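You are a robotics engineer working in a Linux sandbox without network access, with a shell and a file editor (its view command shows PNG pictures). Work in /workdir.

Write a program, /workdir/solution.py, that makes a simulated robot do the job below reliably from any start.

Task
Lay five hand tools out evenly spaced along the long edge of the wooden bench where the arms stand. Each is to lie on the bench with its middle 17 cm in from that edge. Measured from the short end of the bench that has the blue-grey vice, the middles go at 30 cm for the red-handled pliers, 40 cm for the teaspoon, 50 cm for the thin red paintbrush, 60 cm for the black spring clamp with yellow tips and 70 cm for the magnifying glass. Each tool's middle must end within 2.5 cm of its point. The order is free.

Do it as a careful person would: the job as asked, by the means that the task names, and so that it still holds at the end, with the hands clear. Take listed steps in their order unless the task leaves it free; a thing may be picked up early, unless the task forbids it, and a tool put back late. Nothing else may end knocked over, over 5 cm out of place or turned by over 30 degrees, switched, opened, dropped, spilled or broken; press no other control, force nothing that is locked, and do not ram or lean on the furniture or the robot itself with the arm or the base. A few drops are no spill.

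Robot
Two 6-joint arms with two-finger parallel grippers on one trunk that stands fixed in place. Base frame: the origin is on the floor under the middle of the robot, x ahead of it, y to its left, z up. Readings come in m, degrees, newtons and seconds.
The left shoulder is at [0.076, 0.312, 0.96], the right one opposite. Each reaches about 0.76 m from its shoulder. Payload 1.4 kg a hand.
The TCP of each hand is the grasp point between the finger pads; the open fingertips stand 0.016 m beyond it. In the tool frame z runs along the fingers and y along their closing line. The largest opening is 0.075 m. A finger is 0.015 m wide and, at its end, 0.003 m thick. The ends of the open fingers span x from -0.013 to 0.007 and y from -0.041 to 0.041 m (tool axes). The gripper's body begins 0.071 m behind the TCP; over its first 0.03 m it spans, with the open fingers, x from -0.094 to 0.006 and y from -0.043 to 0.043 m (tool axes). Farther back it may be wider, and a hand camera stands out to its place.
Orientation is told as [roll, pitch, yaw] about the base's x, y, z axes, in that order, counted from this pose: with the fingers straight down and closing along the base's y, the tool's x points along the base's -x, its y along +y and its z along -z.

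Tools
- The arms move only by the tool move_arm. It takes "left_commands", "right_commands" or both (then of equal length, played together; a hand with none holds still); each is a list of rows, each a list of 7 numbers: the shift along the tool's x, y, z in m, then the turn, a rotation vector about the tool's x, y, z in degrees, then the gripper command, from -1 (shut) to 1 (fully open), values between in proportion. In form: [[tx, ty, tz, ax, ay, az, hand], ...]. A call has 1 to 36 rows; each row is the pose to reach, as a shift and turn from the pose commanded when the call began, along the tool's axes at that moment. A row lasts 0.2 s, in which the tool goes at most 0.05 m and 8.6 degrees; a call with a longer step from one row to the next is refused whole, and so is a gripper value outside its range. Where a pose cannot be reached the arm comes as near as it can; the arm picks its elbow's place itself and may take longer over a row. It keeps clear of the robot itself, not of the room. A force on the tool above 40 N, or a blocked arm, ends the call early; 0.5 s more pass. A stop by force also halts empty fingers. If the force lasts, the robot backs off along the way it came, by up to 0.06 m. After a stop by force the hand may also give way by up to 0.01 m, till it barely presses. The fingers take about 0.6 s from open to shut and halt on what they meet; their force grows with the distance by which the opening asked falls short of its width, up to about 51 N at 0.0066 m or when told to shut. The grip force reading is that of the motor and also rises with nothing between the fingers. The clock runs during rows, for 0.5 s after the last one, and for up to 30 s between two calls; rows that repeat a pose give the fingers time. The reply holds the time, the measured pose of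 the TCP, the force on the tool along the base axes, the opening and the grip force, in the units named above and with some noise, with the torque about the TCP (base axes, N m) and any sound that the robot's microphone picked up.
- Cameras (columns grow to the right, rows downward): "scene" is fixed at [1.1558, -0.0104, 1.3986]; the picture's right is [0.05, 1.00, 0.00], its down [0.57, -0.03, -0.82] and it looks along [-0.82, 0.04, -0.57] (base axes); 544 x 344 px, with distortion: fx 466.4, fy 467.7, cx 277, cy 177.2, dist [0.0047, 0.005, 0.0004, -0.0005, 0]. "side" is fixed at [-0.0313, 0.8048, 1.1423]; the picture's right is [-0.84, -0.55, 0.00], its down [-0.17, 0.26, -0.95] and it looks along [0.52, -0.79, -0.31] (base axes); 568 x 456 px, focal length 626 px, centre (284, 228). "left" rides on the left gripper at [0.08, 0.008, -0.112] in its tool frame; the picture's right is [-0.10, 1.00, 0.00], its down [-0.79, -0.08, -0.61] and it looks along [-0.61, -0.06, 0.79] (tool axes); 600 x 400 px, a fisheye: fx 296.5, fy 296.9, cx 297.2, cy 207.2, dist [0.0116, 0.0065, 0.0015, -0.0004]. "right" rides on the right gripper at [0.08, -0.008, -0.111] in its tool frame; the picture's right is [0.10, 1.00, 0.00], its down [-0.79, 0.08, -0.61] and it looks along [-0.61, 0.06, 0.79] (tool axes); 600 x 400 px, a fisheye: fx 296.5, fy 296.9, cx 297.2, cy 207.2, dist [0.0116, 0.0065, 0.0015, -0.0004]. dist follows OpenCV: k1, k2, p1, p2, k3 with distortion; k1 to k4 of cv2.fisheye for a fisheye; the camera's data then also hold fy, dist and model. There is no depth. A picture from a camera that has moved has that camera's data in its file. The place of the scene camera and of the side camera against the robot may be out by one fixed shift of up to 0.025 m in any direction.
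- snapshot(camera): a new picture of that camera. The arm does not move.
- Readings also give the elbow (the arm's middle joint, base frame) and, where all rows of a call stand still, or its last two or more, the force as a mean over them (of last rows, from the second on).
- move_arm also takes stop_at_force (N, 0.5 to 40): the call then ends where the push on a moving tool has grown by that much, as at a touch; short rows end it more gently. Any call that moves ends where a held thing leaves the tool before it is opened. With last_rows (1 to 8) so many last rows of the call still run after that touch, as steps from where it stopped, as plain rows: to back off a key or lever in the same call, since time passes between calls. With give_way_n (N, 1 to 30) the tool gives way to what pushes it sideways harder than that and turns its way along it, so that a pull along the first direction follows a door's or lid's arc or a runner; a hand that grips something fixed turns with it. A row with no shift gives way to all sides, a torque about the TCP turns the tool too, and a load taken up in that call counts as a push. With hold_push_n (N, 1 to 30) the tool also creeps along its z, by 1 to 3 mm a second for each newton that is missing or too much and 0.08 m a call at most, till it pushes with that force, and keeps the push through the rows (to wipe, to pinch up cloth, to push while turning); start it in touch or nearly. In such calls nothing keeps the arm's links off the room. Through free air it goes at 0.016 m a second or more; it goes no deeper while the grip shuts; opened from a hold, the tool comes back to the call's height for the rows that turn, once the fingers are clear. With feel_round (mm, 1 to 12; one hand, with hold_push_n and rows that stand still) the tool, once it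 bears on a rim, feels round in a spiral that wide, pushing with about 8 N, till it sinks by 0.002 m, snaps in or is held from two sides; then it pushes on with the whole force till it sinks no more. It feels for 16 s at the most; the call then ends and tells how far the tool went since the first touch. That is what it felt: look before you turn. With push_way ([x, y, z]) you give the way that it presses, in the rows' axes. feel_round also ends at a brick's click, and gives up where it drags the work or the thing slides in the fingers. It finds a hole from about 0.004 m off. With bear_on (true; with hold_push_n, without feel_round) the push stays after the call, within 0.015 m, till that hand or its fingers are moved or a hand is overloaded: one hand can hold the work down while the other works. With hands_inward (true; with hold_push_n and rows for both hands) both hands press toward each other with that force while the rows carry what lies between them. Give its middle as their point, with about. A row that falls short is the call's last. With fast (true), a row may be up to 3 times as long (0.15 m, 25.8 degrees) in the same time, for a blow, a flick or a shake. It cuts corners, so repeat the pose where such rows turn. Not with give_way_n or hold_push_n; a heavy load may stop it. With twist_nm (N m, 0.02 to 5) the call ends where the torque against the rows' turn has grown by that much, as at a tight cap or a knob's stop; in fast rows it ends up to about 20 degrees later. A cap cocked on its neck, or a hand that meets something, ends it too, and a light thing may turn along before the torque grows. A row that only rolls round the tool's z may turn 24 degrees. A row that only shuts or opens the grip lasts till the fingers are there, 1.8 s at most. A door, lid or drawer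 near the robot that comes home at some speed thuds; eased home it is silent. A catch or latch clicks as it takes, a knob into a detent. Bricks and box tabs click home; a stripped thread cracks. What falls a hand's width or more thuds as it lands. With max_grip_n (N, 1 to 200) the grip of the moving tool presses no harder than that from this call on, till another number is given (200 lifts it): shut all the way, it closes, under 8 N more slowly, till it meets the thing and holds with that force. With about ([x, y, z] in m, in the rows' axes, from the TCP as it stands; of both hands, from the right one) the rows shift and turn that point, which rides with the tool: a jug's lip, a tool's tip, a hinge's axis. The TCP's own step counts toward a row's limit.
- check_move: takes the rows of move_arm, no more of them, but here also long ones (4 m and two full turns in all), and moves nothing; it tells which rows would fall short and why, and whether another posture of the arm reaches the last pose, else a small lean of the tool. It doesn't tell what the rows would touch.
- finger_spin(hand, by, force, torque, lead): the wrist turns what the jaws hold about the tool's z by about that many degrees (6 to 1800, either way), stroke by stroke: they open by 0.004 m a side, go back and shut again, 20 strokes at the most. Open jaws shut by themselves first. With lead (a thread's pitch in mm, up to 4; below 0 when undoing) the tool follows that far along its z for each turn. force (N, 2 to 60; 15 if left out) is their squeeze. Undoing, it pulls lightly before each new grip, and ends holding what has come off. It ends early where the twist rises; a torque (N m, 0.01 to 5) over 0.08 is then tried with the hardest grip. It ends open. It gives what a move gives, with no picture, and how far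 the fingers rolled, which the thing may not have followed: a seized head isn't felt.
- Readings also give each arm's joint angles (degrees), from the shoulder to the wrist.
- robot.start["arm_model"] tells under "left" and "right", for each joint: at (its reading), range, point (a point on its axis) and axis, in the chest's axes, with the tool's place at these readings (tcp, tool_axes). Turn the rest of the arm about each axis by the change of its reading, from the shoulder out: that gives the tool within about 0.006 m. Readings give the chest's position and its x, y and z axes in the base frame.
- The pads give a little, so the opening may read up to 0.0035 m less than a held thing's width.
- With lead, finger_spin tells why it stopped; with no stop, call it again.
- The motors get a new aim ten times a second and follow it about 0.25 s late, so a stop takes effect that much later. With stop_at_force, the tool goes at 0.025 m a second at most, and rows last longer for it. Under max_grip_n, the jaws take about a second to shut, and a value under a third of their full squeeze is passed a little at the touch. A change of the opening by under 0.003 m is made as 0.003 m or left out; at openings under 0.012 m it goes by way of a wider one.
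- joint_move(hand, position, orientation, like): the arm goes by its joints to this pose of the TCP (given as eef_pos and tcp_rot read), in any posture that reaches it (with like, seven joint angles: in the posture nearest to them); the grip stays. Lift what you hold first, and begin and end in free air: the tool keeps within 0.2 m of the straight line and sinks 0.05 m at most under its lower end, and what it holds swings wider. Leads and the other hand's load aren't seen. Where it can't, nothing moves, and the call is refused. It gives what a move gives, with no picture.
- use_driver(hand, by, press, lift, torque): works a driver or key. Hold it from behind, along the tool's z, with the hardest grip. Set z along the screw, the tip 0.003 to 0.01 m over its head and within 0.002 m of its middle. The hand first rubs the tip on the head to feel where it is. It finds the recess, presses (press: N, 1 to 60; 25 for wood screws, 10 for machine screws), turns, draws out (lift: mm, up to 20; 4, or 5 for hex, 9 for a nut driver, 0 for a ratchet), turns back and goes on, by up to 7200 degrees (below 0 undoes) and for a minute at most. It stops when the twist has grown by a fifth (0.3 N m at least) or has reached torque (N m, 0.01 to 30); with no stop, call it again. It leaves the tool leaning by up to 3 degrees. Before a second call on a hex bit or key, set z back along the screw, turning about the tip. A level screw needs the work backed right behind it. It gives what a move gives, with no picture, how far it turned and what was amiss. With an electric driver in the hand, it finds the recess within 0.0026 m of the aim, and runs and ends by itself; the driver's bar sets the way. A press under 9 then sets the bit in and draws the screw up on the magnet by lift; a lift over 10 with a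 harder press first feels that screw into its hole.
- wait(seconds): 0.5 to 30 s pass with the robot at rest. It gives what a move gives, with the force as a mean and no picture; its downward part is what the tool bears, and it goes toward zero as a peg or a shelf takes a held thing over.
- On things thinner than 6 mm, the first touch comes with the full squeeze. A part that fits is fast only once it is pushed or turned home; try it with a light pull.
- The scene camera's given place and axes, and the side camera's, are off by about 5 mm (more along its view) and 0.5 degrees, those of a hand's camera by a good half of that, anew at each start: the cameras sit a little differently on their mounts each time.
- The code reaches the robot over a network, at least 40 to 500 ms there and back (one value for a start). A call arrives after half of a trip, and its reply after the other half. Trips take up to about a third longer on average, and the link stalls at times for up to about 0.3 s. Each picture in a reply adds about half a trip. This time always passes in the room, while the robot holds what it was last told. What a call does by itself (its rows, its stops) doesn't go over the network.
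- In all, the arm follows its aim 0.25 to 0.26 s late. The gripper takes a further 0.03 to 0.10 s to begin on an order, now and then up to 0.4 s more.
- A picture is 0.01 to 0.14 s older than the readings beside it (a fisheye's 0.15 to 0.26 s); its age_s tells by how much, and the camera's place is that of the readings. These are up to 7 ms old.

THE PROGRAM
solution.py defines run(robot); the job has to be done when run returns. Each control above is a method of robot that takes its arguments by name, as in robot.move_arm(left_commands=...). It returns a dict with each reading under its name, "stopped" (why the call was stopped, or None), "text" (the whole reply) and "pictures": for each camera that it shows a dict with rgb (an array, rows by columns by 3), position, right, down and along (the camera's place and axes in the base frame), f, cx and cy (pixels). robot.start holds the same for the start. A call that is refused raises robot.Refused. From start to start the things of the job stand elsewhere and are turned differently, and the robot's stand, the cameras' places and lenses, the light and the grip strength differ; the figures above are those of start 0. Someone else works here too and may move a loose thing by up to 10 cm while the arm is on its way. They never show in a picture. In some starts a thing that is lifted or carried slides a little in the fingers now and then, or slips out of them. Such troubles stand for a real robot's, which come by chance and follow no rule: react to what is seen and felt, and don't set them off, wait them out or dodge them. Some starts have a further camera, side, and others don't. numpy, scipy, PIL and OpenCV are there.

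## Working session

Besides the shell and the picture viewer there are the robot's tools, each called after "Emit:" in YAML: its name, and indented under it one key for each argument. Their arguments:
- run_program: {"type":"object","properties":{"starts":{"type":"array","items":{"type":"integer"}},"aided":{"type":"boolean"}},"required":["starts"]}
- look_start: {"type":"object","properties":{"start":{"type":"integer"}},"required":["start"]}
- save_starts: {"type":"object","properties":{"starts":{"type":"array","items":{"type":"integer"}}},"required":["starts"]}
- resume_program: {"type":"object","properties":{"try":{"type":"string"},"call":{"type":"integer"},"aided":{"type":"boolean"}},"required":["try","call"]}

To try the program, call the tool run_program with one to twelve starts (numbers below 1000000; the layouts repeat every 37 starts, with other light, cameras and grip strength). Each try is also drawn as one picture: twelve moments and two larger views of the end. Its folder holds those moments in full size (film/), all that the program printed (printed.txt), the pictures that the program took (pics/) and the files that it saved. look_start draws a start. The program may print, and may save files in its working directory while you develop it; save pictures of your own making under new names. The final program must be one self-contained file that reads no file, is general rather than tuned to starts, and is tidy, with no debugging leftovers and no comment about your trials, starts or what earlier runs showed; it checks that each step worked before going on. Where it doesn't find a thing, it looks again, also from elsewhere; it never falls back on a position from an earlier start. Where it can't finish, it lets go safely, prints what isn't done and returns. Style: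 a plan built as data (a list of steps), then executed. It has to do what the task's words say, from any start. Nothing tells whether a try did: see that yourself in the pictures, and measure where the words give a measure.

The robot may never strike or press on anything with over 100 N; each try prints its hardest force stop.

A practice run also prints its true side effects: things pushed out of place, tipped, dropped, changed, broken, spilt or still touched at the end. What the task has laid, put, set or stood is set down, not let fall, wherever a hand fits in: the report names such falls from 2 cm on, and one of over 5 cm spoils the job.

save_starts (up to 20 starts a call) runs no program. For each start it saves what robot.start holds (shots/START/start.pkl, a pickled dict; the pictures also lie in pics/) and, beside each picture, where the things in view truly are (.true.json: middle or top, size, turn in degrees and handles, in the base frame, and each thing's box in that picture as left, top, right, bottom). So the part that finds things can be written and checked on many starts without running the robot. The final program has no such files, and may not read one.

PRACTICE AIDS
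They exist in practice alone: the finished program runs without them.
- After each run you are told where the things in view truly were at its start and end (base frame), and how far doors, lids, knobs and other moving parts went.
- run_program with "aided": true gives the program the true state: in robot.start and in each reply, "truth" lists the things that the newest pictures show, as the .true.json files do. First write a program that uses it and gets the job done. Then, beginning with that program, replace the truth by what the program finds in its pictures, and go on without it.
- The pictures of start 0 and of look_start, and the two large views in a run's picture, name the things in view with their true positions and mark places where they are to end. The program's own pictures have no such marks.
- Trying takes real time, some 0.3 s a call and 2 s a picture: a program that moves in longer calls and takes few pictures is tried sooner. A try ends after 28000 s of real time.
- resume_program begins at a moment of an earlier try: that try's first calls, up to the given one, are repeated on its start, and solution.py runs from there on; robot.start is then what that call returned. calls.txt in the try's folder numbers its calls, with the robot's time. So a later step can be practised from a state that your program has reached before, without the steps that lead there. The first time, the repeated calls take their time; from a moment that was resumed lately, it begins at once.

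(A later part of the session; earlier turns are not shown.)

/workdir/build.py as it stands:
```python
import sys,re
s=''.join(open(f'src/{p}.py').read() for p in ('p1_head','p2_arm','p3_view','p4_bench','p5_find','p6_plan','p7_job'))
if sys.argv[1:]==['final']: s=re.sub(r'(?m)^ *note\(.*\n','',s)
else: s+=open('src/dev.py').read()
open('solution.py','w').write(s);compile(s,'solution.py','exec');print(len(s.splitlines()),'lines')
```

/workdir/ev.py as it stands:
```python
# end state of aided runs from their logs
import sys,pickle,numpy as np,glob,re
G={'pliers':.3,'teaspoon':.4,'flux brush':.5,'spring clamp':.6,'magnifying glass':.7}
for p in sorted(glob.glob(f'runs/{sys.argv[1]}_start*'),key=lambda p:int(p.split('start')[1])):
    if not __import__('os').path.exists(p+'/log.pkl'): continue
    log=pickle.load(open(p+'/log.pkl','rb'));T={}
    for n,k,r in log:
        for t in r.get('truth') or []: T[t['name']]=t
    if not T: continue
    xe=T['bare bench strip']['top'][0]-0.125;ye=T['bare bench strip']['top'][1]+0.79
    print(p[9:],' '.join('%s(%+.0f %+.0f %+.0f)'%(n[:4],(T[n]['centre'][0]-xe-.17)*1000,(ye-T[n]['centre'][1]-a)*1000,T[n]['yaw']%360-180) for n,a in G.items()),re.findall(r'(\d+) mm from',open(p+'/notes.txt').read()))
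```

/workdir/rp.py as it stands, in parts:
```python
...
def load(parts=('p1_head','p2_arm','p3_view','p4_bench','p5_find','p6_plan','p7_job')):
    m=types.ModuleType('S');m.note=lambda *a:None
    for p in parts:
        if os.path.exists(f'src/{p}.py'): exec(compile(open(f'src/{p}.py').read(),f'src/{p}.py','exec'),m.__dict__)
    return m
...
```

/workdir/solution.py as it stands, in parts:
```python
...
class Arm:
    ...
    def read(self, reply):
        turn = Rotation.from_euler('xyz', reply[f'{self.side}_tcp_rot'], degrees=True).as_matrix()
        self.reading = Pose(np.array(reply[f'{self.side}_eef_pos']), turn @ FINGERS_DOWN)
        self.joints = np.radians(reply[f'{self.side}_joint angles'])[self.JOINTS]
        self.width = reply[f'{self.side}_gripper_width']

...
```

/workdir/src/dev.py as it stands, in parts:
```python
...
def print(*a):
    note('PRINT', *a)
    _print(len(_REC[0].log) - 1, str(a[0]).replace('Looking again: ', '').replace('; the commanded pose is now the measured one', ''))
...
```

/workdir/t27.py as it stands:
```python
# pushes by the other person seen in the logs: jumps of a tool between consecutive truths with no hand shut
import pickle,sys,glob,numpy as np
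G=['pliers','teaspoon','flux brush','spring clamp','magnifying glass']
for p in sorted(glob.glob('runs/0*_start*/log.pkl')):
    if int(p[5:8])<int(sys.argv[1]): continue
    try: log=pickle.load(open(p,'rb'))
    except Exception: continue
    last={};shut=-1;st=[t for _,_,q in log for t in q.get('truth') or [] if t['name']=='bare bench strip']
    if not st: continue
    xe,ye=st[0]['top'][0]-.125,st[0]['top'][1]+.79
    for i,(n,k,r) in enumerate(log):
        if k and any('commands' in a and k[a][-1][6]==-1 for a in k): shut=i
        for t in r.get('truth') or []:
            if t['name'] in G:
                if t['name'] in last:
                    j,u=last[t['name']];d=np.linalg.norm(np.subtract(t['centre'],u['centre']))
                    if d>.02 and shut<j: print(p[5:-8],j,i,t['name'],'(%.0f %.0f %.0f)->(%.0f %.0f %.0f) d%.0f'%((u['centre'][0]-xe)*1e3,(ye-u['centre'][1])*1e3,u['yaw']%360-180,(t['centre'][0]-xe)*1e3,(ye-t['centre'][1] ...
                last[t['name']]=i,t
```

Emit:
run_program:
  starts: [10,11,12,13,15,17]
  aided: true

```text
start 10: the program ran to its end; ended at 630 s after 381 calls; force stops 0; side effects: none; picture: runs/016_start10/film.png
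truly, at the start (base frame, m): pliers middle [0.501, 0.34, 0.758], turned 160.0 degrees; bare bench strip top [0.455, -0.2, 0.75], turned 90.0 degrees; teaspoon middle [0.518, 0.149, 0.757], turned -165.0 degrees; flux brush middle [0.485, 0.006, 0.753], turned 160.0 degrees; spring clamp middle [0.484, -0.104, 0.763], turned -165.0 degrees; magnifying glass middle [0.449, -0.262, 0.759], turned -145.0 degrees; lilac case lid middle [0.672, -0.047, 0.822], turned to -0.0 degrees (shut 0.0, open 105.0); steel heat shield middle [0.689, -0.195, 0.785], turned 90.0 degrees; lilac case middle [0.672, -0.047, 0.784], turned 90.0 degrees; quench bowl middle [0.705, -0.325, 0.773], turned 90.0 degrees; ring cone middle [0.65, 0.35, 0.789], turned 90.0 degrees; third hand swivel middle [0.79, -0.221, 0.818], turned to 0.0 degrees (shut -80.0, open 80.0); vice jaw middle [0.724, 0.49, 0.803], slid to 0.0 (shut 0.0, open 0.038)
truly, at the end (base frame, m): pliers middle [0.497, 0.292, 0.758], turned 179.0 degrees; bare bench strip top [0.455, -0.2, 0.75], turned 90.0 degrees; teaspoon middle [0.5, 0.191, 0.757], turned 180.0 degrees; flux brush middle [0.496, 0.09, 0.753], turned 180.0 degrees; spring clamp middle [0.499, -0.019, 0.763], turned 179.0 degrees; magnifying glass middle [0.492, -0.108, 0.759], turned -179.0 degrees; butane can middle [0.63, 0.25, 0.833], turned 90.0 degrees; ring cone middle [0.65, 0.35, 0.789], turned 90.0 degrees
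truly, parts that move: lilac case lid turns from 0 (shut) to 105 (open) degrees: -0 at the start, -0 to -0 on the way, -0 at the end; third hand swivel turns from -80 (shut) to 80 (open) degrees: 0 at the start, 0 to 0 on the way, 0 at the end; vice jaw slides from 0 (shut) to 38 (open) mm: 0 at the start, 0 to 0 on the way, 0 at the end; torch gas knob turns from 0 (shut) to 120 (open) degrees: 0 at the start, 0 to 0 on the way, 0 at the end; torch igniter button slides from 0 (shut) to 5 (open) mm: -0 at the start, -0 to -0 on the way, -0 at the end; third hand arm turns from -25 (shut) to 50 (open) degrees: 0 at the start, 0 to 0 on the way, 0 at the end; third hand jaw turns from 0 (shut) to 10 (open) degrees: -0 at the start, -0 to -0 on the way, -0 at the end; vice crank turns from 0 (shut) to 3420 (open) degrees: 0 at the start, 0 to 0 on the way, 0 at the end
105 the right arm was stopped: stopped in row 3 (right hand): the held thing left the tool.
132 no spring clamp at the expected place.
232 the right arm was stopped: stopped in row 4 (right hand): the held thing left the tool.
273 the right arm was stopped: stopped in row 4 (right hand): the held thing left the tool.
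381 Done: all five tools lie in the row.

start 11: the program ran to its end; ended at 297 s after 211 calls; force stops 0; side effects: none; picture: runs/016_start11/film.png
truly, at the start (base frame, m): pliers middle [0.492, 0.223, 0.758], turned 160.0 degrees; bare bench strip top [0.455, -0.2, 0.75], turned 90.0 degrees; teaspoon middle [0.496, 0.105, 0.757], turned -165.0 degrees; flux brush middle [0.42, 0.014, 0.753], turned 160.0 degrees; spring clamp middle [0.441, -0.114, 0.763], turned -165.0 degrees; magnifying glass middle [0.496, -0.291, 0.759], turned -145.0 degrees; steel heat shield middle [0.689, -0.195, 0.785], turned 90.0 degrees; lilac case lid middle [0.672, -0.047, 0.822], turned to -0.0 degrees (shut 0.0, open 105.0); lilac case middle [0.672, -0.047, 0.784], turned 90.0 degrees; quench bowl middle [0.705, -0.325, 0.773], turned 90.0 degrees; third hand swivel middle [0.79, -0.221, 0.818], turned to 0.0 degrees (shut -80.0, open 80.0)
truly, at the end (base frame, m): pliers middle [0.497, 0.295, 0.758], turned -180.0 degrees; bare bench strip top [0.455, -0.2, 0.75], turned 90.0 degrees; teaspoon middle [0.5, 0.19, 0.757], turned -179.0 degrees; flux brush middle [0.498, 0.091, 0.753], turned -180.0 degrees; spring clamp middle [0.493, -0.018, 0.763], turned 179.0 degrees; magnifying glass middle [0.492, -0.108, 0.759], turned -179.0 degrees; butane can middle [0.63, 0.25, 0.833], turned 90.0 degrees; ring cone middle [0.65, 0.35, 0.789], turned 90.0 degrees
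truly, parts that move: lilac case lid turns from 0 (shut) to 105 (open) degrees: -0 at the start, -0 to -0 on the way, -0 at the end; third hand swivel turns from -80 (shut) to 80 (open) degrees: 0 at the start, 0 to 0 on the way, 0 at the end; vice jaw slides from 0 (shut) to 38 (open) mm: 0 at the start, 0 to 0 on the way, 0 at the end; torch gas knob turns from 0 (shut) to 120 (open) degrees: 0 at the start, 0 to 0 on the way, 0 at the end; torch igniter button slides from 0 (shut) to 5 (open) mm: -0 at the start, -0 to -0 on the way, -0 at the end; vice crank turns from 0 (shut) to 3420 (open) degrees: 0 at the start, 0 to 0 on the way, 0 at the end; third hand arm turns from -25 (shut) to 50 (open) degrees: 0 at the start, 0 to 0 on the way, 0 at the end; third hand jaw turns from 0 (shut) to 10 (open) degrees: -0 at the start, -0 to -0 on the way, -0 at the end
211 Done: all five tools lie in the row.

start 12: the program ran to its end; ended at 284 s after 201 calls; force stops 0; side effects: none; picture: runs/016_start12/film.png
truly, at the start (base frame, m): pliers middle [0.507, 0.225, 0.758], turned 160.0 degrees; bare bench strip top [0.505, -0.2, 0.75], turned 90.0 degrees; teaspoon middle [0.558, 0.132, 0.757], turned -165.0 degrees; flux brush middle [0.48, -0.053, 0.753], turned 160.0 degrees; spring clamp middle [0.489, -0.174, 0.763], turned -165.0 degrees; magnifying glass middle [0.457, -0.325, 0.759], turned -145.0 degrees
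truly, at the end (base frame, m): pliers middle [0.549, 0.289, 0.758], turned 180.0 degrees; bare bench strip top [0.505, -0.2, 0.75], turned 90.0 degrees; teaspoon middle [0.55, 0.186, 0.757], turned -179.0 degrees; flux brush middle [0.545, 0.087, 0.753], turned 180.0 degrees; spring clamp middle [0.55, -0.022, 0.763], turned 180.0 degrees; magnifying glass middle [0.538, -0.112, 0.759], turned -179.0 degrees
truly, parts that move: lilac case lid turns from 0 (shut) to 105 (open) degrees: -0 at the start, -0 to -0 on the way, -0 at the end; vice jaw slides from 0 (shut) to 38 (open) mm: 0 at the start, 0 to 0 on the way, 0 at the end; torch gas knob turns from 0 (shut) to 120 (open) degrees: 0 at the start, 0 to 0 on the way, 0 at the end; torch igniter button slides from 0 (shut) to 5 (open) mm: -0 at the start, -0 to -0 on the way, -0 at the end; third hand swivel turns from -80 (shut) to 80 (open) degrees: 0 at the start, 0 to 0 on the way, 0 at the end; third hand arm turns from -25 (shut) to 50 (open) degrees: 0 at the start, 0 to 0 on the way, 0 at the end; third hand jaw turns from 0 (shut) to 10 (open) degrees: -0 at the start, -0 to -0 on the way, -0 at the end
201 Done: all five tools lie in the row.

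start 13: the program ran to its end; ended at 378 s after 261 calls; force stops 0; side effects: none; picture: runs/016_start13/film.png
truly, at the start (base frame, m): pliers middle [0.533, 0.267, 0.758], turned 160.0 degrees; bare bench strip top [0.505, -0.15, 0.75], turned 90.0 degrees; teaspoon middle [0.545, 0.148, 0.757], turned -165.0 degrees; flux brush middle [0.546, 0.045, 0.753], turned 160.0 degrees; spring clamp middle [0.498, -0.066, 0.763], turned -165.0 degrees; magnifying glass middle [0.547, -0.27, 0.759], turned -145.0 degrees; lilac case lid middle [0.722, 0.003, 0.822], turned to -0.0 degrees (shut 0.0, open 105.0); steel heat shield middle [0.739, -0.145, 0.785], turned 90.0 degrees; lilac case middle [0.722, 0.003, 0.784], turned 90.0 degrees
truly, at the end (base frame, m): pliers middle [0.539, 0.344, 0.758], turned -180.0 degrees; bare bench strip top [0.505, -0.15, 0.75], turned 90.0 degrees; teaspoon middle [0.548, 0.237, 0.757], turned 180.0 degrees; flux brush middle [0.546, 0.137, 0.753], turned 180.0 degrees; spring clamp middle [0.545, 0.029, 0.763], turned -180.0 degrees; magnifying glass middle [0.54, -0.061, 0.759], turned -179.0 degrees; butane can middle [0.68, 0.3, 0.833], turned 90.0 degrees
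truly, parts that move: lilac case lid turns from 0 (shut) to 105 (open) degrees: -0 at the start, -0 to -0 on the way, -0 at the end; vice jaw slides from 0 (shut) to 38 (open) mm: 0 at the start, 0 to 0 on the way, 0 at the end; torch gas knob turns from 0 (shut) to 120 (open) degrees: 0 at the start, 0 to 0 on the way, 0 at the end; torch igniter button slides from 0 (shut) to 5 (open) mm: -0 at the start, -0 to -0 on the way, -0 at the end; third hand swivel turns from -80 (shut) to 80 (open) degrees: 0 at the start, 0 to 0 on the way, 0 at the end; third hand arm turns from -25 (shut) to 50 (open) degrees: 0 at the start, 0 to 0 on the way, 0 at the end; third hand jaw turns from 0 (shut) to 10 (open) degrees: -0 at the start, -0 to -0 on the way, -0 at the end; vice crank turns from 0 (shut) to 3420 (open) degrees: 0 at the start, 0 to 0 on the way, 0 at the end
28 no pliers at the expected place.
188 the left arm was stopped: stopped in row 4 (left hand): the held thing left the tool.
261 Done: all five tools lie in the row.

start 15: the program ran to its end; ended at 393 s after 232 calls; force stops 0; side effects: none; picture: runs/016_start15/film.png
truly, at the start (base frame, m): pliers middle [0.47, 0.19, 0.758], turned 160.0 degrees; bare bench strip top [0.505, -0.25, 0.75], turned 90.0 degrees; teaspoon middle [0.546, 0.068, 0.757], turned -165.0 degrees; flux brush middle [0.465, -0.088, 0.753], turned 160.0 degrees; spring clamp middle [0.542, -0.176, 0.763], turned -165.0 degrees; magnifying glass middle [0.507, -0.382, 0.759], turned -145.0 degrees; butane can middle [0.68, 0.2, 0.833], turned 90.0 degrees; ring cone middle [0.7, 0.3, 0.789], turned 90.0 degrees
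truly, at the end (base frame, m): pliers middle [0.551, 0.239, 0.758], turned -180.0 degrees; bare bench strip top [0.505, -0.25, 0.75], turned 90.0 degrees; teaspoon middle [0.548, 0.138, 0.757], turned 179.0 degrees; flux brush middle [0.546, 0.037, 0.753], turned -180.0 degrees; spring clamp middle [0.55, -0.074, 0.763], turned 180.0 degrees; magnifying glass middle [0.542, -0.161, 0.759], turned -178.0 degrees
truly, parts that move: lilac case lid turns from 0 (shut) to 105 (open) degrees: -0 at the start, -0 to -0 on the way, -0 at the end; vice jaw slides from 0 (shut) to 38 (open) mm: 0 at the start, 0 to 0 on the way, 0 at the end; torch igniter button slides from 0 (shut) to 5 (open) mm: -0 at the start, -0 to -0 on the way, -0 at the end; vice crank turns from 0 (shut) to 3420 (open) degrees: 0 at the start, 0 to 0 on the way, 0 at the end; torch gas knob turns from 0 (shut) to 120 (open) degrees: 0 at the start, 0 to 0 on the way, 0 at the end; third hand swivel turns from -80 (shut) to 80 (open) degrees: 0 at the start, 0 to 0 on the way, 0 at the end; third hand arm turns from -25 (shut) to 50 (open) degrees: 0 at the start, 0 to 0 on the way, 0 at the end; third hand jaw turns from 0 (shut) to 10 (open) degrees: -0 at the start, -0 to -0 on the way, -0 at the end
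126 no spring clamp at the expected place.
232 Done: all five tools lie in the row.

start 17: the program ran to its end; ended at 314 s after 233 calls; force stops 0; side effects: none; picture: runs/016_start17/film.png
truly, at the start (base frame, m): pliers middle [0.548, 0.248, 0.758], turned 160.0 degrees; bare bench strip top [0.505, -0.2, 0.75], turned 90.0 degrees; teaspoon middle [0.554, 0.062, 0.757], turned -165.0 degrees; flux brush middle [0.503, -0.016, 0.753], turned 160.0 degrees; spring clamp middle [0.517, -0.127, 0.763], turned -165.0 degrees; magnifying glass middle [0.51, -0.346, 0.759], turned -145.0 degrees
truly, at the end (base frame, m): pliers middle [0.545, 0.293, 0.758], turned 180.0 degrees; bare bench strip top [0.505, -0.2, 0.75], turned 90.0 degrees; teaspoon middle [0.55, 0.187, 0.757], turned -178.0 degrees; flux brush middle [0.542, 0.088, 0.753], turned -180.0 degrees; spring clamp middle [0.541, -0.02, 0.763], turned 180.0 degrees; magnifying glass middle [0.541, -0.11, 0.759], turned -179.0 degrees
truly, parts that move: lilac case lid turns from 0 (shut) to 105 (open) degrees: -0 at the start, -0 to -0 on the way, -0 at the end; vice jaw slides from 0 (shut) to 38 (open) mm: 0 at the start, 0 to 0 on the way, 0 at the end; torch gas knob turns from 0 (shut) to 120 (open) degrees: 0 at the start, 0 to 0 on the way, 0 at the end; torch igniter button slides from 0 (shut) to 5 (open) mm: -0 at the start, -0 to -0 on the way, -0 at the end; vice crank turns from 0 (shut) to 3420 (open) degrees: 0 at the start, 0 to 0 on the way, 0 at the end; third hand swivel turns from -80 (shut) to 80 (open) degrees: 0 at the start, 0 to 0 on the way, 0 at the end; third hand arm turns from -25 (shut) to 50 (open) degrees: 0 at the start,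 0 to 0 on the way, 0 at the end; third hand jaw turns from 0 (shut) to 10 (open) degrees: -0 at the start, -0 to -0 on the way, -0 at the end
124 no spring clamp at the expected place.
233 Done: all five tools lie in the row.
```

```bash
cd /workdir; python ev.py 016; python t27.py 16; python t30.py 16 | cut -c1-150; grep -v -e width -e survey runs/016_start10/notes.txt | cut -c1-200 | sed -n '12,70p'; grep -h survey runs/016_start*/notes.txt | awk '{s=substr($4,2); if(!($3 in m)||s<m[$3])m[$3]=s} END{for(k in m)print k,m[k]}'
```

```text
start10 plie(-3 -2 -1) teas(-0 -1 +0) flux(-4 +0 +0) spri(-1 +9 -1) magn(-8 -2 +1) ['7', '11', '8', '5', '1']
start11 plie(-3 -5 +0) teas(-0 +0 +1) flux(-2 -1 +0) spri(-7 +8 -1) magn(-8 -2 +1) ['7', '16', '8', '3', '2']
start12 plie(-1 +1 +0) teas(+0 +4 +1) flux(-5 +3 +0) spri(+0 +12 +0) magn(-12 +2 +1) ['8', '11', '11', '7', '3']
start13 plie(-11 -4 +0) teas(-2 +3 +0) flux(-4 +3 +0) spri(-5 +11 +0) magn(-10 +1 +1) ['11', '12', '9', '3', '2']
start15 plie(+1 +1 +0) teas(-2 +2 -1) flux(-4 +3 +0) spri(+0 +14 +0) magn(-8 +1 +2) ['7', '11', '8', '6', '1']
start17 plie(-5 -3 +0) teas(+0 +3 +2) flux(-8 +2 +0) spri(-9 +10 +0) magn(-9 +0 +1) ['8', '14', '9', '9', '1']
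016_start10 130 131 spring clamp (145 696 13)->(196 755 46) d78
016_start13 26 27 pliers (153 373 -20)->(145 336 19) d38
016_start13 27 28 pliers (145 336 19)->(143 315 20) d21
016_start13 28 29 pliers (143 315 20)->(142 292 17) d23
016_start15 124 125 spring clamp (162 716 15)->(177 774 28) d60
016_start17 122 123 spring clamp (137 717 15)->(171 646 44) d79
016_start10 105 hand up 42 ['nan', '14', 'nan'] stopped in row 3 (right hand): the held thing left the tool;
016_start10 232 hand up 41 ['nan', '11', 'nan'] stopped in row 4 (right hand): the held thing left the tool;
016_start10 273 hand up 44 ['nan', '13', '36', 'nan'] stopped in row 4 (right hand): the held thing left the tool;
016_start13 188 hand up 40 ['nan', '4', 'nan'] stopped in row 4 (left hand): the held thing left the tool; 
35 max tool height pct [13.1 43.  46.  48.  49.  49. ]
016_start11 121 40(24) 37(82) 48(39) 35(10) 29(12) 16(12)
016_start11 153 35(23) 49(102) 34(15) 37(41) 27(12) 16(12)
016_start13 136 33(29) 49(101) 32(17) 35(39) 25(12)
016_start17 173 38(31) 42(40) 49(58) 39(11) 38(34) 27(12) 20(12)
016_start17 208 39(28) 48(233) 39(11) 39(34) 39(5) 30(12) 18(12)
lowest after long moves [29. 30. 35. 37.]
 89 sight paintb s0.74 v1.00 (167.0 501.0 0.0) (170.0 500.0 0.0) true (166.0 500.0 0.0) z3.0 tilt 9
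 92 sight spring s0.50 v1.00 (149.5 674.1 14.8) (149.6 674.3 15.1) true (148.5 673.5 15.0) z13.0 tilt 1
 94 sight spring s0.45 v1.00 (147.1 674.7 14.8) (149.5 674.1 14.8) true (148.5 673.5 15.0) z13.0 tilt 1
102 touch True [-1.5 -1.  -3.5]
105 PRINT Looking again: the right arm was stopped: stopped in row 3 (right hand): the held thing left the tool; the commanded pose is now the measured one.
128 plan spri r a-32 t22 o75 ->(170.0 589.5 0.0) c1.1 | magn r a5 t28 o44 ->(165.0 700.0 0.0) c1.1 | plie l a0 t28 o75 ->(165.0 304.0 0.0) c1.4
130 sight spring s0.53 v1.00 (140.9 675.1 12.9) (141.8 676.4 12.4) true (140.2 675.3 13.0) z13.0 tilt 1
132 sight spring s0.19 v0.76 (151.9 709.9 7.5) (140.9 675.1 12.9) true (180.7 740.3 46.0) z13.0 tilt 1
132 PRINT Looking again: no spring clamp at the expected place.
154 plan plie l a0 t28 o75 ->(170.0 304.0 0.0) c1.0 | magn r a5 t28 o44 ->(120.0 850.0 0.0) c1.0 | spri r a-40 t28 o75 ->(170.0 589.5 0.0) c1.2 | magn r a5 t28 o44 ->(165.0 700.0 0.0) c1.3
156 sight pliers s0.70 v1.00 (168.2 257.2 -20.0) (168.2 257.2 -20.4) true (168.3 257.3 -20.0) z8.0 tilt 1
158 sight pliers s0.76 v0.89 (169.6 257.7 -20.0) (168.2 257.2 -20.0) true (168.3 257.3 -20.0) z8.0 tilt 1
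165 touch True [-1.  -0.7  2. ]
178 touch True [-0.5 -0.5  0.8]
182 sight pliers s0.73 v0.96 (167.0 306.5 -0.5) (170.0 304.0 0.0) true (166.9 305.8 -1.0) z8.0 tilt 1
185 sight magnif s0.51 v0.89 (119.5 850.8 34.6) (117.1 849.1 38.6) true (119.0 852.0 35.0) z9.0 tilt 0
188 sight magnif s0.51 v0.76 (120.2 850.0 34.8) (119.5 850.8 34.6) true (119.0 852.0 35.0) z9.0 tilt 0
198 touch True [ 0.1  0.2 -5. ]
211 touch True [-0.4  0.4 -0. ]
216 sight magnif s0.50 v0.80 (117.5 848.8 1.7) (120.0 850.0 0.0) true (117.0 849.0 1.0) z9.0 tilt 0
218 sight spring s0.50 v1.00 (181.4 740.5 46.0) (181.4 742.5 45.6) true (180.7 740.3 46.0) z13.0 tilt 1
220 sight spring s0.44 v1.00 (179.4 741.8 46.0) (181.4 740.5 46.0) true (180.7 740.3 46.0) z13.0 tilt 1
229 touch True [-0.3  0.5 -4.9]
232 PRINT Looking again: the right arm was stopped: stopped in row 4 (right hand): the held thing left the tool; the commanded pose is now the measured one.
256 plan spri r a-32 t34 o75 ->(170.0 589.5 0.0) c1.3 | magn r a5 t28 o44 ->(165.0 700.0 0.0) c1.3
258 sight spring s0.47 v1.00 (171.6 746.7 46.3) (171.2 748.4 46.3) true (170.7 746.3 46.0) z13.0 tilt 1
260 sight spring s0.43 v1.00 (169.9 747.6 46.3) (171.6 746.7 46.3) true (170.7 746.3 46.0) z13.0 tilt 1
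269 touch True [ 1.4  0.3 -4.7]
273 PRINT Looking again: the right arm was stopped: stopped in row 4 (right hand): the held thing left the tool; the commanded pose is now the measured one.
296 plan spri r a-40 t22 o75 ->(170.0 589.5 0.0) c1.3 | magn r a5 t28 o44 ->(165.0 700.0 0.0) c1.1
298 sight spring s0.53 v1.00 (137.0 750.6 42.4) (135.5 753.2 42.4) true (134.8 751.2 42.0) z13.0 tilt 1
301 sight spring s0.48 v1.00 (135.0 751.9 42.4) (137.0 750.6 42.4) true (134.8 751.2 42.0) z13.0 tilt 1
310 touch True [-0.4  0.3 -4.7]
323 touch True [-0.5 -0.4  0.4]
328 sight spring s0.48 v1.00 (171.0 588.3 -1.2) (170.0 589.5 0.0) true (169.4 587.8 -1.0) z13.0 tilt 1
330 sight magnif s0.48 v0.92 (117.7 849.0 1.6) (117.7 849.5 1.6) true (117.0 850.0 2.0) z9.0 tilt 0
332 sight magnif s0.51 v0.73 (118.7 848.9 1.6) (117.7 849.0 1.6) true (117.0 850.0 2.0) z9.0 tilt 0
342 touch True [ 0.4  0.  -5.1]
355 touch True [0.1 0.2 0.3]
360 sight magnif s0.50 v0.80 (163.5 696.2 0.7) (165.0 700.0 0.0) true (162.0 698.0 1.0) z9.0 tilt 0
381 plan []
381 PRINT Done: all five tools lie in the row.
7 mm from 11 mm from 8 mm from 5 mm from 1 mm from cpu 111 s
peak 388 MB
paintb 0.53
teaspo 0.43
magnif 0.42
spring 0.37
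pliers 0.64
```

```bash
cd /workdir && python - <<'E'
import pickle,numpy as np
log=pickle.load(open('runs/016_start10/log.pkl','rb'))
for a,b in ((102,106),(229,233),(269,274),(310,317)):
    for i in range(a,b):
        n,k,r=log[i]
        if n!='move_arm':continue
        t=[t for t in r.get('truth') or [] if 'clamp' in t['name']]
        print(i,r['right_eef_pos'],'w',r['right_gripper_width'],'f',r['right_grasp_force'],[(t['centre'],t['yaw'],t.get('tilt')) for t in t],'SLIP' if r['stopped'] else '')
    print()
print(log[105][2]['text'][:300])
E
```

```text
102 [0.4408, -0.0805, 0.7764] w 0.0748 f 0.1 [([0.484, -0.104, 0.763], -165.0, 1)] 
103 [0.4428, -0.0792, 0.7767] w 0.0545 f 52.7 [([0.484, -0.103, 0.763], -166.0, 1)] 
104 [0.4334, -0.0856, 0.7932] w 0.0545 f 52.1 [([0.474, -0.109, 0.777], -166.0, 4)] 
105 [0.4456, -0.0775, 0.8186] w 0.0 f 40.4 [([0.475, -0.106, 0.763], -167.0, 1)] SLIP

229 [0.4793, -0.1729, 0.7746] w 0.0751 f 0.0 [([0.526, -0.165, 0.763], -134.0, 1)] 
230 [0.4788, -0.1722, 0.7747] w 0.0534 f 51.6 [([0.525, -0.164, 0.763], -135.0, 1)] 
231 [0.4685, -0.1757, 0.7904] w 0.0534 f 51.6 [([0.513, -0.167, 0.774], -135.0, 3)] 
232 [0.4803, -0.1719, 0.816] w 0.0 f 36.2 [([0.516, -0.171, 0.763], -134.0, 1)] SLIP

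269 [0.4768, -0.1742, 0.776] w 0.0751 f 0.0 [([0.516, -0.171, 0.763], -134.0, 1)] 
270 [0.477, -0.1737, 0.776] w 0.0551 f 51.3 [([0.516, -0.171, 0.763], -134.0, 1)] 
271 [0.4669, -0.177, 0.7929] w 0.0551 f 52.1 [([0.505, -0.174, 0.776], -134.0, 3)] 
272 [0.4761, -0.1743, 0.8149] w 0.0551 f 51.3 [([0.515, -0.173, 0.799], -134.0, 2)] 
273 [0.4326, -0.1732, 0.8197] w 0.0 f 40.4 [([0.479, -0.177, 0.763], -138.0, 1)] SLIP

310 [0.4335, -0.1812, 0.7731] w 0.0748 f 0.0 [([0.479, -0.177, 0.763], -138.0, 1)] 
311 [0.434, -0.1808, 0.7732] w 0.0534 f 52.3 [([0.479, -0.177, 0.763], -139.0, 1)] 
312 [0.4249, -0.1841, 0.793] w 0.0534 f 51.5 [([0.469, -0.18, 0.779], -139.0, 3)] 
313 [0.4335, -0.1826, 0.8113] w 0.0534 f 52.0 [([0.478, -0.177, 0.798], -139.0, 2)] 
314 [0.4218, -0.1831, 0.8143] w 0.0534 f 51.5 [([0.467, -0.18, 0.801], -139.0, 2)] 
315 [0.4146, 0.0196, 0.8176] w 0.0534 f 52.0 [([0.461, -0.018, 0.804], 179.0, 0)] 
316 [0.4581, 0.0185, 0.8155] w 0.0534 f 52.6 [([0.502, -0.018, 0.802], 179.0, 1)] 

t: 169.0
left_eef_pos: [0.2782, 0.3823, 0.9739]
left_tcp_rot: [-0.2, -7.5, 3.2]
left_force: [0.1, -0.4, 0.9]
left_moment: [0.02, 0.04, -0.03]
left_gripper_width: 0.0371
left_grasp_force: 0.1
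left_joint angles: [-19.3, -5.9, 0.0, 110.7, 68.0, 87.8, -16.0]
left_elbow: [0.0528, 0.298, 1.2233]
right_eef
```

```bash
cd /workdir && python build.py final && cp solution.py final_v1.py && grep -n -i -E "note\(|pickle|open\(|truth|debug|trial" solution.py; awk 'length>120' solution.py | wc -l; python - <<'E'
import ast,re
s=open('/workdir/solution.py').read();t=ast.parse(s)
defs={n.name for n in ast.walk(t) if isinstance(n,(ast.FunctionDef,ast.ClassDef))}|{a.asname or a.name for n in ast.walk(t) if isinstance(n,(ast.Import,ast.ImportFrom)) for a in n.names}|{n.id for n in ast.walk(t) if isinstance(n,ast.Name) and isinstance(n.ctx,ast.Store)}|{n.attr for n in ast.walk(t) if isinstance(n,ast.Attribute) and isinstance(n.ctx,ast.Store)}
print('used once only:',[d for d in defs if len(re.findall(r'\b%s\b'%d,s))<2])
for f in ast.walk(t):
    if isinstance(f,ast.FunctionDef):
        st={n.id for n in ast.walk(f) if isinstance(n,ast.Name) and isinstance(n.ctx,ast.Store)}|{a.arg for a in f.args.args};ld={n.id for n in ast.walk(f) if isinstance(n,ast.Name) and isinstance(n.ctx,ast.Load)}
        if st-ld-{'_'}: print(f.name,st-ld)
E
```

```text
1116 lines
0
used once only: []
wipe {'values'}
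find_front {'self'}
lower {'self'}
check_hold {'self'}
```

Emit:
run_program:
  starts: [20,21,22,23,24,25]

```text
start 20: the program ran to its end; ended at 351 s after 228 calls; force stops 0; side effects: none; picture: runs/017_start20/film.png
truly, at the start (base frame, m): pliers middle [0.46, 0.21, 0.758], turned 160.0 degrees; bare bench strip top [0.455, -0.2, 0.75], turned 90.0 degrees; teaspoon middle [0.402, 0.106, 0.757], turned -165.0 degrees; flux brush middle [0.416, 0.023, 0.753], turned 160.0 degrees; spring clamp middle [0.475, -0.105, 0.763], turned -165.0 degrees; magnifying glass middle [0.414, -0.325, 0.759], turned -145.0 degrees; lilac case lid middle [0.672, -0.046, 0.822], turned to -0.0 degrees (shut 0.0, open 105.0)
truly, at the end (base frame, m): pliers middle [0.491, 0.292, 0.758], turned -180.0 degrees; bare bench strip top [0.455, -0.2, 0.75], turned 90.0 degrees; teaspoon middle [0.5, 0.186, 0.757], turned -180.0 degrees; flux brush middle [0.499, 0.088, 0.753], turned 180.0 degrees; spring clamp middle [0.5, -0.024, 0.763], turned 180.0 degrees; magnifying glass middle [0.491, -0.113, 0.759], turned -178.0 degrees; butane can middle [0.63, 0.25, 0.833], turned 90.0 degrees; ring cone middle [0.65, 0.35, 0.789], turned 90.0 degrees
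truly, parts that move: lilac case lid turns from 0 (shut) to 105 (open) degrees: -0 at the start, -0 to -0 on the way, -0 at the end; torch igniter button slides from 0 (shut) to 5 (open) mm: -0 at the start, -0 to -0 on the way, -0 at the end; torch gas knob turns from 0 (shut) to 120 (open) degrees: 0 at the start, 0 to 0 on the way, 0 at the end; third hand swivel turns from -80 (shut) to 80 (open) degrees: 0 at the start, 0 to 0 on the way, 0 at the end; third hand arm turns from -25 (shut) to 50 (open) degrees: 0 at the start, 0 to 0 on the way, 0 at the end; vice jaw slides from 0 (shut) to 38 (open) mm: 0 at the start, 0 to 0 on the way, 0 at the end; vice crank turns from 0 (shut) to 3420 (open) degrees: 0 at the start, 0 to 0 on the way, 0 at the end; third hand jaw turns from 0 (shut) to 10 (open) degrees: -0 at the start, -0 to -0 on the way, -0 at the end
Looking again: no spring clamp at the expected place.
Done: all five tools lie in the row.

start 21: the program ran to its end; ended at 311 s after 225 calls; force stops 0; side effects: none; picture: runs/017_start21/film.png
truly, at the start (base frame, m): pliers middle [0.438, 0.215, 0.758], turned 160.0 degrees; bare bench strip top [0.455, -0.2, 0.75], turned 90.0 degrees; teaspoon middle [0.401, 0.122, 0.757], turned -165.0 degrees; flux brush middle [0.443, 0.013, 0.753], turned 160.0 degrees; spring clamp middle [0.462, -0.113, 0.763], turned -165.0 degrees; magnifying glass middle [0.502, -0.294, 0.759], turned -145.0 degrees; butane can middle [0.63, 0.25, 0.833], turned 90.0 degrees; lilac case lid middle [0.672, -0.046, 0.822], turned to -0.0 degrees (shut 0.0, open 105.0); ring cone middle [0.65, 0.35, 0.789], turned 90.0 degrees; lilac case middle [0.672, -0.046, 0.784], turned 90.0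 degrees; steel heat shield middle [0.689, -0.195, 0.785], turned 90.0 degrees
truly, at the end (base frame, m): pliers middle [0.501, 0.291, 0.758], turned 180.0 degrees; bare bench strip top [0.455, -0.2, 0.75], turned 90.0 degrees; teaspoon middle [0.5, 0.187, 0.757], turned 180.0 degrees; flux brush middle [0.493, 0.088, 0.753], turned 180.0 degrees; spring clamp middle [0.497, -0.022, 0.763], turned 179.0 degrees; magnifying glass middle [0.489, -0.113, 0.759], turned 180.0 degrees; butane can middle [0.63, 0.25, 0.833], turned 90.0 degrees; ring cone middle [0.65, 0.35, 0.789], turned 90.0 degrees
truly, parts that move: lilac case lid turns from 0 (shut) to 105 (open) degrees: -0 at the start, -0 to -0 on the way, -0 at the end; vice jaw slides from 0 (shut) to 38 (open) mm: 0 at the start, 0 to 0 on the way, 0 at the end; torch igniter button slides from 0 (shut) to 5 (open) mm: -0 at the start, -0 to -0 on the way, -0 at the end; torch gas knob turns from 0 (shut) to 120 (open) degrees: 0 at the start, 0 to 0 on the way, 0 at the end; third hand arm turns from -25 (shut) to 50 (open) degrees: 0 at the start, 0 to 0 on the way, 0 at the end; third hand swivel turns from -80 (shut) to 80 (open) degrees: 0 at the start, 0 to 0 on the way, 0 at the end; vice crank turns from 0 (shut) to 3420 (open) degrees: 0 at the start, 0 to 0 on the way, 0 at the end; third hand jaw turns from 0 (shut) to 10 (open) degrees: -0 at the start, -0 to -0 on the way, -0 at the end
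Looking again: no magnifying glass at the expected place.
Done: all five tools lie in the row.

start 22: the program ran to its end; ended at 317 s after 237 calls; force stops 0; side effects: none; picture: runs/017_start22/film.png
truly, at the start (base frame, m): pliers middle [0.396, 0.283, 0.758], turned 160.0 degrees; bare bench strip top [0.405, -0.2, 0.75], turned 90.0 degrees; teaspoon middle [0.371, 0.147, 0.757], turned -165.0 degrees; flux brush middle [0.438, -0.016, 0.753], turned 160.0 degrees; spring clamp middle [0.351, -0.142, 0.763], turned -165.0 degrees; magnifying glass middle [0.374, -0.298, 0.759], turned -145.0 degrees; butane can middle [0.58, 0.25, 0.833], turned 90.0 degrees; ring cone middle [0.6, 0.35, 0.789], turned 90.0 degrees; lilac case lid middle [0.622, -0.046, 0.822], turned to -0.0 degrees (shut 0.0, open 105.0); lilac case middle [0.622, -0.046, 0.784], turned 90.0 degrees; steel heat shield middle [0.639, -0.195, 0.785], turned 90.0 degrees; torch igniter button middle [0.765, 0.125, 0.897], slid to -0.0 (shut 0.0, open 0.005); torch gas knob middle [0.765, 0.15, 0.875], turned to 0.0 degrees (shut 0.0, open 120.0)
truly, at the end (base frame, m): pliers middle [0.446, 0.294, 0.758], turned 180.0 degrees; bare bench strip top [0.405, -0.2, 0.75], turned 90.0 degrees; teaspoon middle [0.451, 0.189, 0.757], turned 180.0 degrees; flux brush middle [0.45, 0.092, 0.753], turned 180.0 degrees; spring clamp middle [0.445, -0.022, 0.763], turned 180.0 degrees; magnifying glass middle [0.443, -0.111, 0.759], turned -179.0 degrees; butane can middle [0.58, 0.25, 0.833], turned 90.0 degrees; ring cone middle [0.6, 0.35, 0.789], turned 90.0 degrees; brush pot middle [0.61, -0.58, 0.792], turned 90.0 degrees; quench bowl middle [0.655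, -0.325, 0.773], turned 90.0 degrees
truly, parts that move: lilac case lid turns from 0 (shut) to 105 (open) degrees: -0 at the start, -0 to -0 on the way, -0 at the end; torch igniter button slides from 0 (shut) to 5 (open) mm: -0 at the start, -0 to -0 on the way, -0 at the end; torch gas knob turns from 0 (shut) to 120 (open) degrees: 0 at the start, 0 to 0 on the way, 0 at the end; vice jaw slides from 0 (shut) to 38 (open) mm: 0 at the start, 0 to 0 on the way, 0 at the end; vice crank turns from 0 (shut) to 3420 (open) degrees: 0 at the start, 0 to 0 on the way, 0 at the end; third hand swivel turns from -80 (shut) to 80 (open) degrees: 0 at the start, 0 to 0 on the way, 0 at the end; third hand arm turns from -25 (shut) to 50 (open) degrees: 0 at the start, 0 to 0 on the way, 0 at the end; third hand jaw turns from 0 (shut) to 10 (open) degrees: -0 at the start, -0 to -0 on the way, -0 at the end
Looking again: no teaspoon at the expected place.
Done: all five tools lie in the row.

start 23: the program ran to its end; ended at 271 s after 208 calls; force stops 0; side effects: none; picture: runs/017_start23/film.png
truly, at the start (base frame, m): pliers middle [0.448, 0.249, 0.758], turned 160.0 degrees; bare bench strip top [0.505, -0.15, 0.75], turned 90.0 degrees; teaspoon middle [0.548, 0.139, 0.757], turned -165.0 degrees; flux brush middle [0.542, 0.042, 0.753], turned 160.0 degrees; spring clamp middle [0.55, -0.102, 0.763], turned -165.0 degrees; magnifying glass middle [0.574, -0.327, 0.759], turned -145.0 degrees
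truly, at the end (base frame, m): pliers middle [0.544, 0.343, 0.758], turned -180.0 degrees; bare bench strip top [0.505, -0.15, 0.75], turned 90.0 degrees; teaspoon middle [0.549, 0.237, 0.757], turned 180.0 degrees; flux brush middle [0.549, 0.139, 0.753], turned -180.0 degrees; spring clamp middle [0.551, 0.027, 0.763], turned 180.0 degrees; magnifying glass middle [0.541, -0.061, 0.759], turned -178.0 degrees; butane can middle [0.68, 0.3, 0.833], turned 90.0 degrees
truly, parts that move: lilac case lid turns from 0 (shut) to 105 (open) degrees: -0 at the start, -0 to -0 on the way, -0 at the end; vice jaw slides from 0 (shut) to 38 (open) mm: 0 at the start, 0 to 0 on the way, 0 at the end; torch gas knob turns from 0 (shut) to 120 (open) degrees: 0 at the start, 0 to 0 on the way, 0 at the end; torch igniter button slides from 0 (shut) to 5 (open) mm: -0 at the start, -0 to -0 on the way, -0 at the end; third hand swivel turns from -80 (shut) to 80 (open) degrees: 0 at the start, 0 to 0 on the way, 0 at the end; third hand arm turns from -25 (shut) to 50 (open) degrees: 0 at the start, 0 to 0 on the way, 0 at the end; third hand jaw turns from 0 (shut) to 10 (open) degrees: -0 at the start, -0 to -0 on the way, -0 at the end
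Done: all five tools lie in the row.

start 24: the program ran to its end; ended at 303 s after 237 calls; force stops 0; side effects: none; picture: runs/017_start24/film.png
truly, at the start (base frame, m): pliers middle [0.488, 0.173, 0.758], turned 160.0 degrees; bare bench strip top [0.455, -0.25, 0.75], turned 90.0 degrees; teaspoon middle [0.433, 0.058, 0.757], turned -165.0 degrees; flux brush middle [0.391, -0.084, 0.753], turned 160.0 degrees; spring clamp middle [0.402, -0.201, 0.763], turned -165.0 degrees; magnifying glass middle [0.518, -0.412, 0.759], turned -145.0 degrees; lilac case lid middle [0.672, -0.097, 0.822], turned to -0.0 degrees (shut 0.0, open 105.0); steel heat shield middle [0.689, -0.245, 0.785], turned 90.0 degrees
truly, at the end (base frame, m): pliers middle [0.5, 0.245, 0.758], turned -180.0 degrees; bare bench strip top [0.455, -0.25, 0.75], turned 90.0 degrees; teaspoon middle [0.496, 0.139, 0.757], turned 179.0 degrees; flux brush middle [0.499, 0.042, 0.753], turned -180.0 degrees; spring clamp middle [0.498, -0.07, 0.763], turned 180.0 degrees; magnifying glass middle [0.491, -0.16, 0.759], turned -180.0 degrees; butane can middle [0.63, 0.2, 0.833], turned 90.0 degrees; ring cone middle [0.65, 0.3, 0.789], turned 90.0 degrees
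truly, parts that move: lilac case lid turns from 0 (shut) to 105 (open) degrees: -0 at the start, -0 to -0 on the way, -0 at the end; vice jaw slides from 0 (shut) to 38 (open) mm: 0 at the start, 0 to 0 on the way, 0 at the end; torch gas knob turns from 0 (shut) to 120 (open) degrees: 0 at the start, 0 to 0 on the way, 0 at the end; torch igniter button slides from 0 (shut) to 5 (open) mm: -0 at the start, -0 to -0 on the way, -0 at the end; vice crank turns from 0 (shut) to 3420 (open) degrees: 0 at the start, 0 to 0 on the way, 0 at the end; third hand swivel turns from -80 (shut) to 80 (open) degrees: 0 at the start, 0 to 0 on the way, 0 at the end; third hand jaw turns from 0 (shut) to 10 (open) degrees: -0 at the start, -0 to -0 on the way, -0 at the end; third hand arm turns from -25 (shut) to 50 (open) degrees: 0 at the start, 0 to 0 on the way, 0 at the end
Looking again: no teaspoon at the expected place.
Done: all five tools lie in the row.

start 25: the program ran to its end; ended at 359 s after 229 calls; force stops 0; side effects: none; picture: runs/017_start25/film.png
truly, at the start (base frame, m): pliers middle [0.388, 0.272, 0.758], turned 160.0 degrees; bare bench strip top [0.405, -0.2, 0.75], turned 90.0 degrees; teaspoon middle [0.462, 0.121, 0.757], turned -165.0 degrees; flux brush middle [0.451, -0.004, 0.753], turned 160.0 degrees; spring clamp middle [0.339, -0.087, 0.763], turned -165.0 degrees; magnifying glass middle [0.356, -0.339, 0.759], turned -145.0 degrees; butane can middle [0.58, 0.25, 0.833], turned 90.0 degrees; steel heat shield middle [0.639, -0.195, 0.785], turned 90.0 degrees; lilac case lid middle [0.622, -0.047, 0.822], turned to -0.0 degrees (shut 0.0, open 105.0); lilac case middle [0.622, -0.047, 0.784], turned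 90.0 degrees; ring cone middle [0.6, 0.35, 0.789], turned 90.0 degrees; quench bowl middle [0.655, -0.325, 0.773], turned 90.0 degrees; third hand swivel middle [0.74, -0.221, 0.818], turned to 0.0 degrees (shut -80.0, open 80.0); third hand stand middle [0.74, -0.222, 0.781], turned 90.0 degrees; third hand arm middle [0.76, -0.251, 0.818], turned to 0.0 degrees (shut -25.0, open 50.0); third hand jaw middle [0.77, -0.289, 0.826], turned to -0.0 degrees (shut 0.0, open 10.0)
truly, at the end (base frame, m): pliers middle [0.445, 0.292, 0.758], turned 180.0 degrees; bare bench strip top [0.405, -0.2, 0.75], turned 90.0 degrees; teaspoon middle [0.452, 0.184, 0.757], turned -177.0 degrees; flux brush middle [0.456, 0.089, 0.753], turned -179.0 degrees; spring clamp middle [0.443, -0.024, 0.763], turned -179.0 degrees; magnifying glass middle [0.44, -0.113, 0.759], turned -179.0 degrees; butane can middle [0.58, 0.25, 0.833], turned 90.0 degrees; ring cone middle [0.6, 0.35, 0.789], turned 90.0 degrees; brush pot middle [0.61, -0.58, 0.792], turned 90.0 degrees; quench bowl middle [0.655, -0.325, 0.773], turned 90.0 degrees
truly, parts that move: lilac case lid turns from 0 (shut) to 105 (open) degrees: -0 at the start, -0 to -0 on the way, -0 at the end; third hand swivel turns from -80 (shut) to 80 (open) degrees: 0 at the start, 0 to 0 on the way, 0 at the end; third hand arm turns from -25 (shut) to 50 (open) degrees: 0 at the start, 0 to 0 on the way, 0 at the end; third hand jaw turns from 0 (shut) to 10 (open) degrees: -0 at the start, -0 to -0 on the way, -0 at the end; vice jaw slides from 0 (shut) to 38 (open) mm: 0 at the start, 0 to 0 on the way, 0 at the end; torch gas knob turns from 0 (shut) to 120 (open) degrees: 0 at the start, 0 to 0 on the way, 0 at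 the end; torch igniter button slides from 0 (shut) to 5 (open) mm: -0 at the start, -0 to -0 on the way, -0 at the end
Looking again: no teaspoon at the expected place.
Done: all five tools lie in the row.
```

```bash
cd /workdir && cat > ev2.py <<'E'
import numpy as np
# start: strip top (x, y), then end middles of pliers, teaspoon, brush, clamp, magnifier, as reported
R={20:[(.455,-.2),(.491,.292),(.5,.186),(.499,.088),(.5,-.024),(.491,-.113)],
21:[(.455,-.2),(.501,.291),(.5,.187),(.493,.088),(.497,-.022),(.489,-.113)],
22:[(.405,-.2),(.446,.294),(.451,.189),(.45,.092),(.445,-.022),(.443,-.111)],
23:[(.505,-.15),(.544,.343),(.549,.237),(.549,.139),(.551,.027),(.541,-.061)],
24:[(.455,-.25),(.5,.245),(.496,.139),(.499,.042),(.498,-.07),(.491,-.16)],
25:[(.405,-.2),(.445,.292),(.452,.184),(.456,.089),(.443,-.024),(.44,-.113)],
}
for s,(b,*p) in R.items():
    g=[(b[0]+.045,b[1]+.79-a) for a in (.3,.4,.5,.6,.7)]
    print(s,(np.linalg.norm(np.subtract(p,g),axis=1)*1000).round())
E
python ev2.py
```

```text
20 [ 9.  4.  2. 14.  9.]
21 [ 1.  3.  7. 12. 11.]
22 [ 6.  1.  2. 13.  7.]
23 [ 7.  3.  1. 13.  9.]
24 [ 5.  4.  2. 10.  9.]
25 [ 5.  6.  6. 16. 10.]
```

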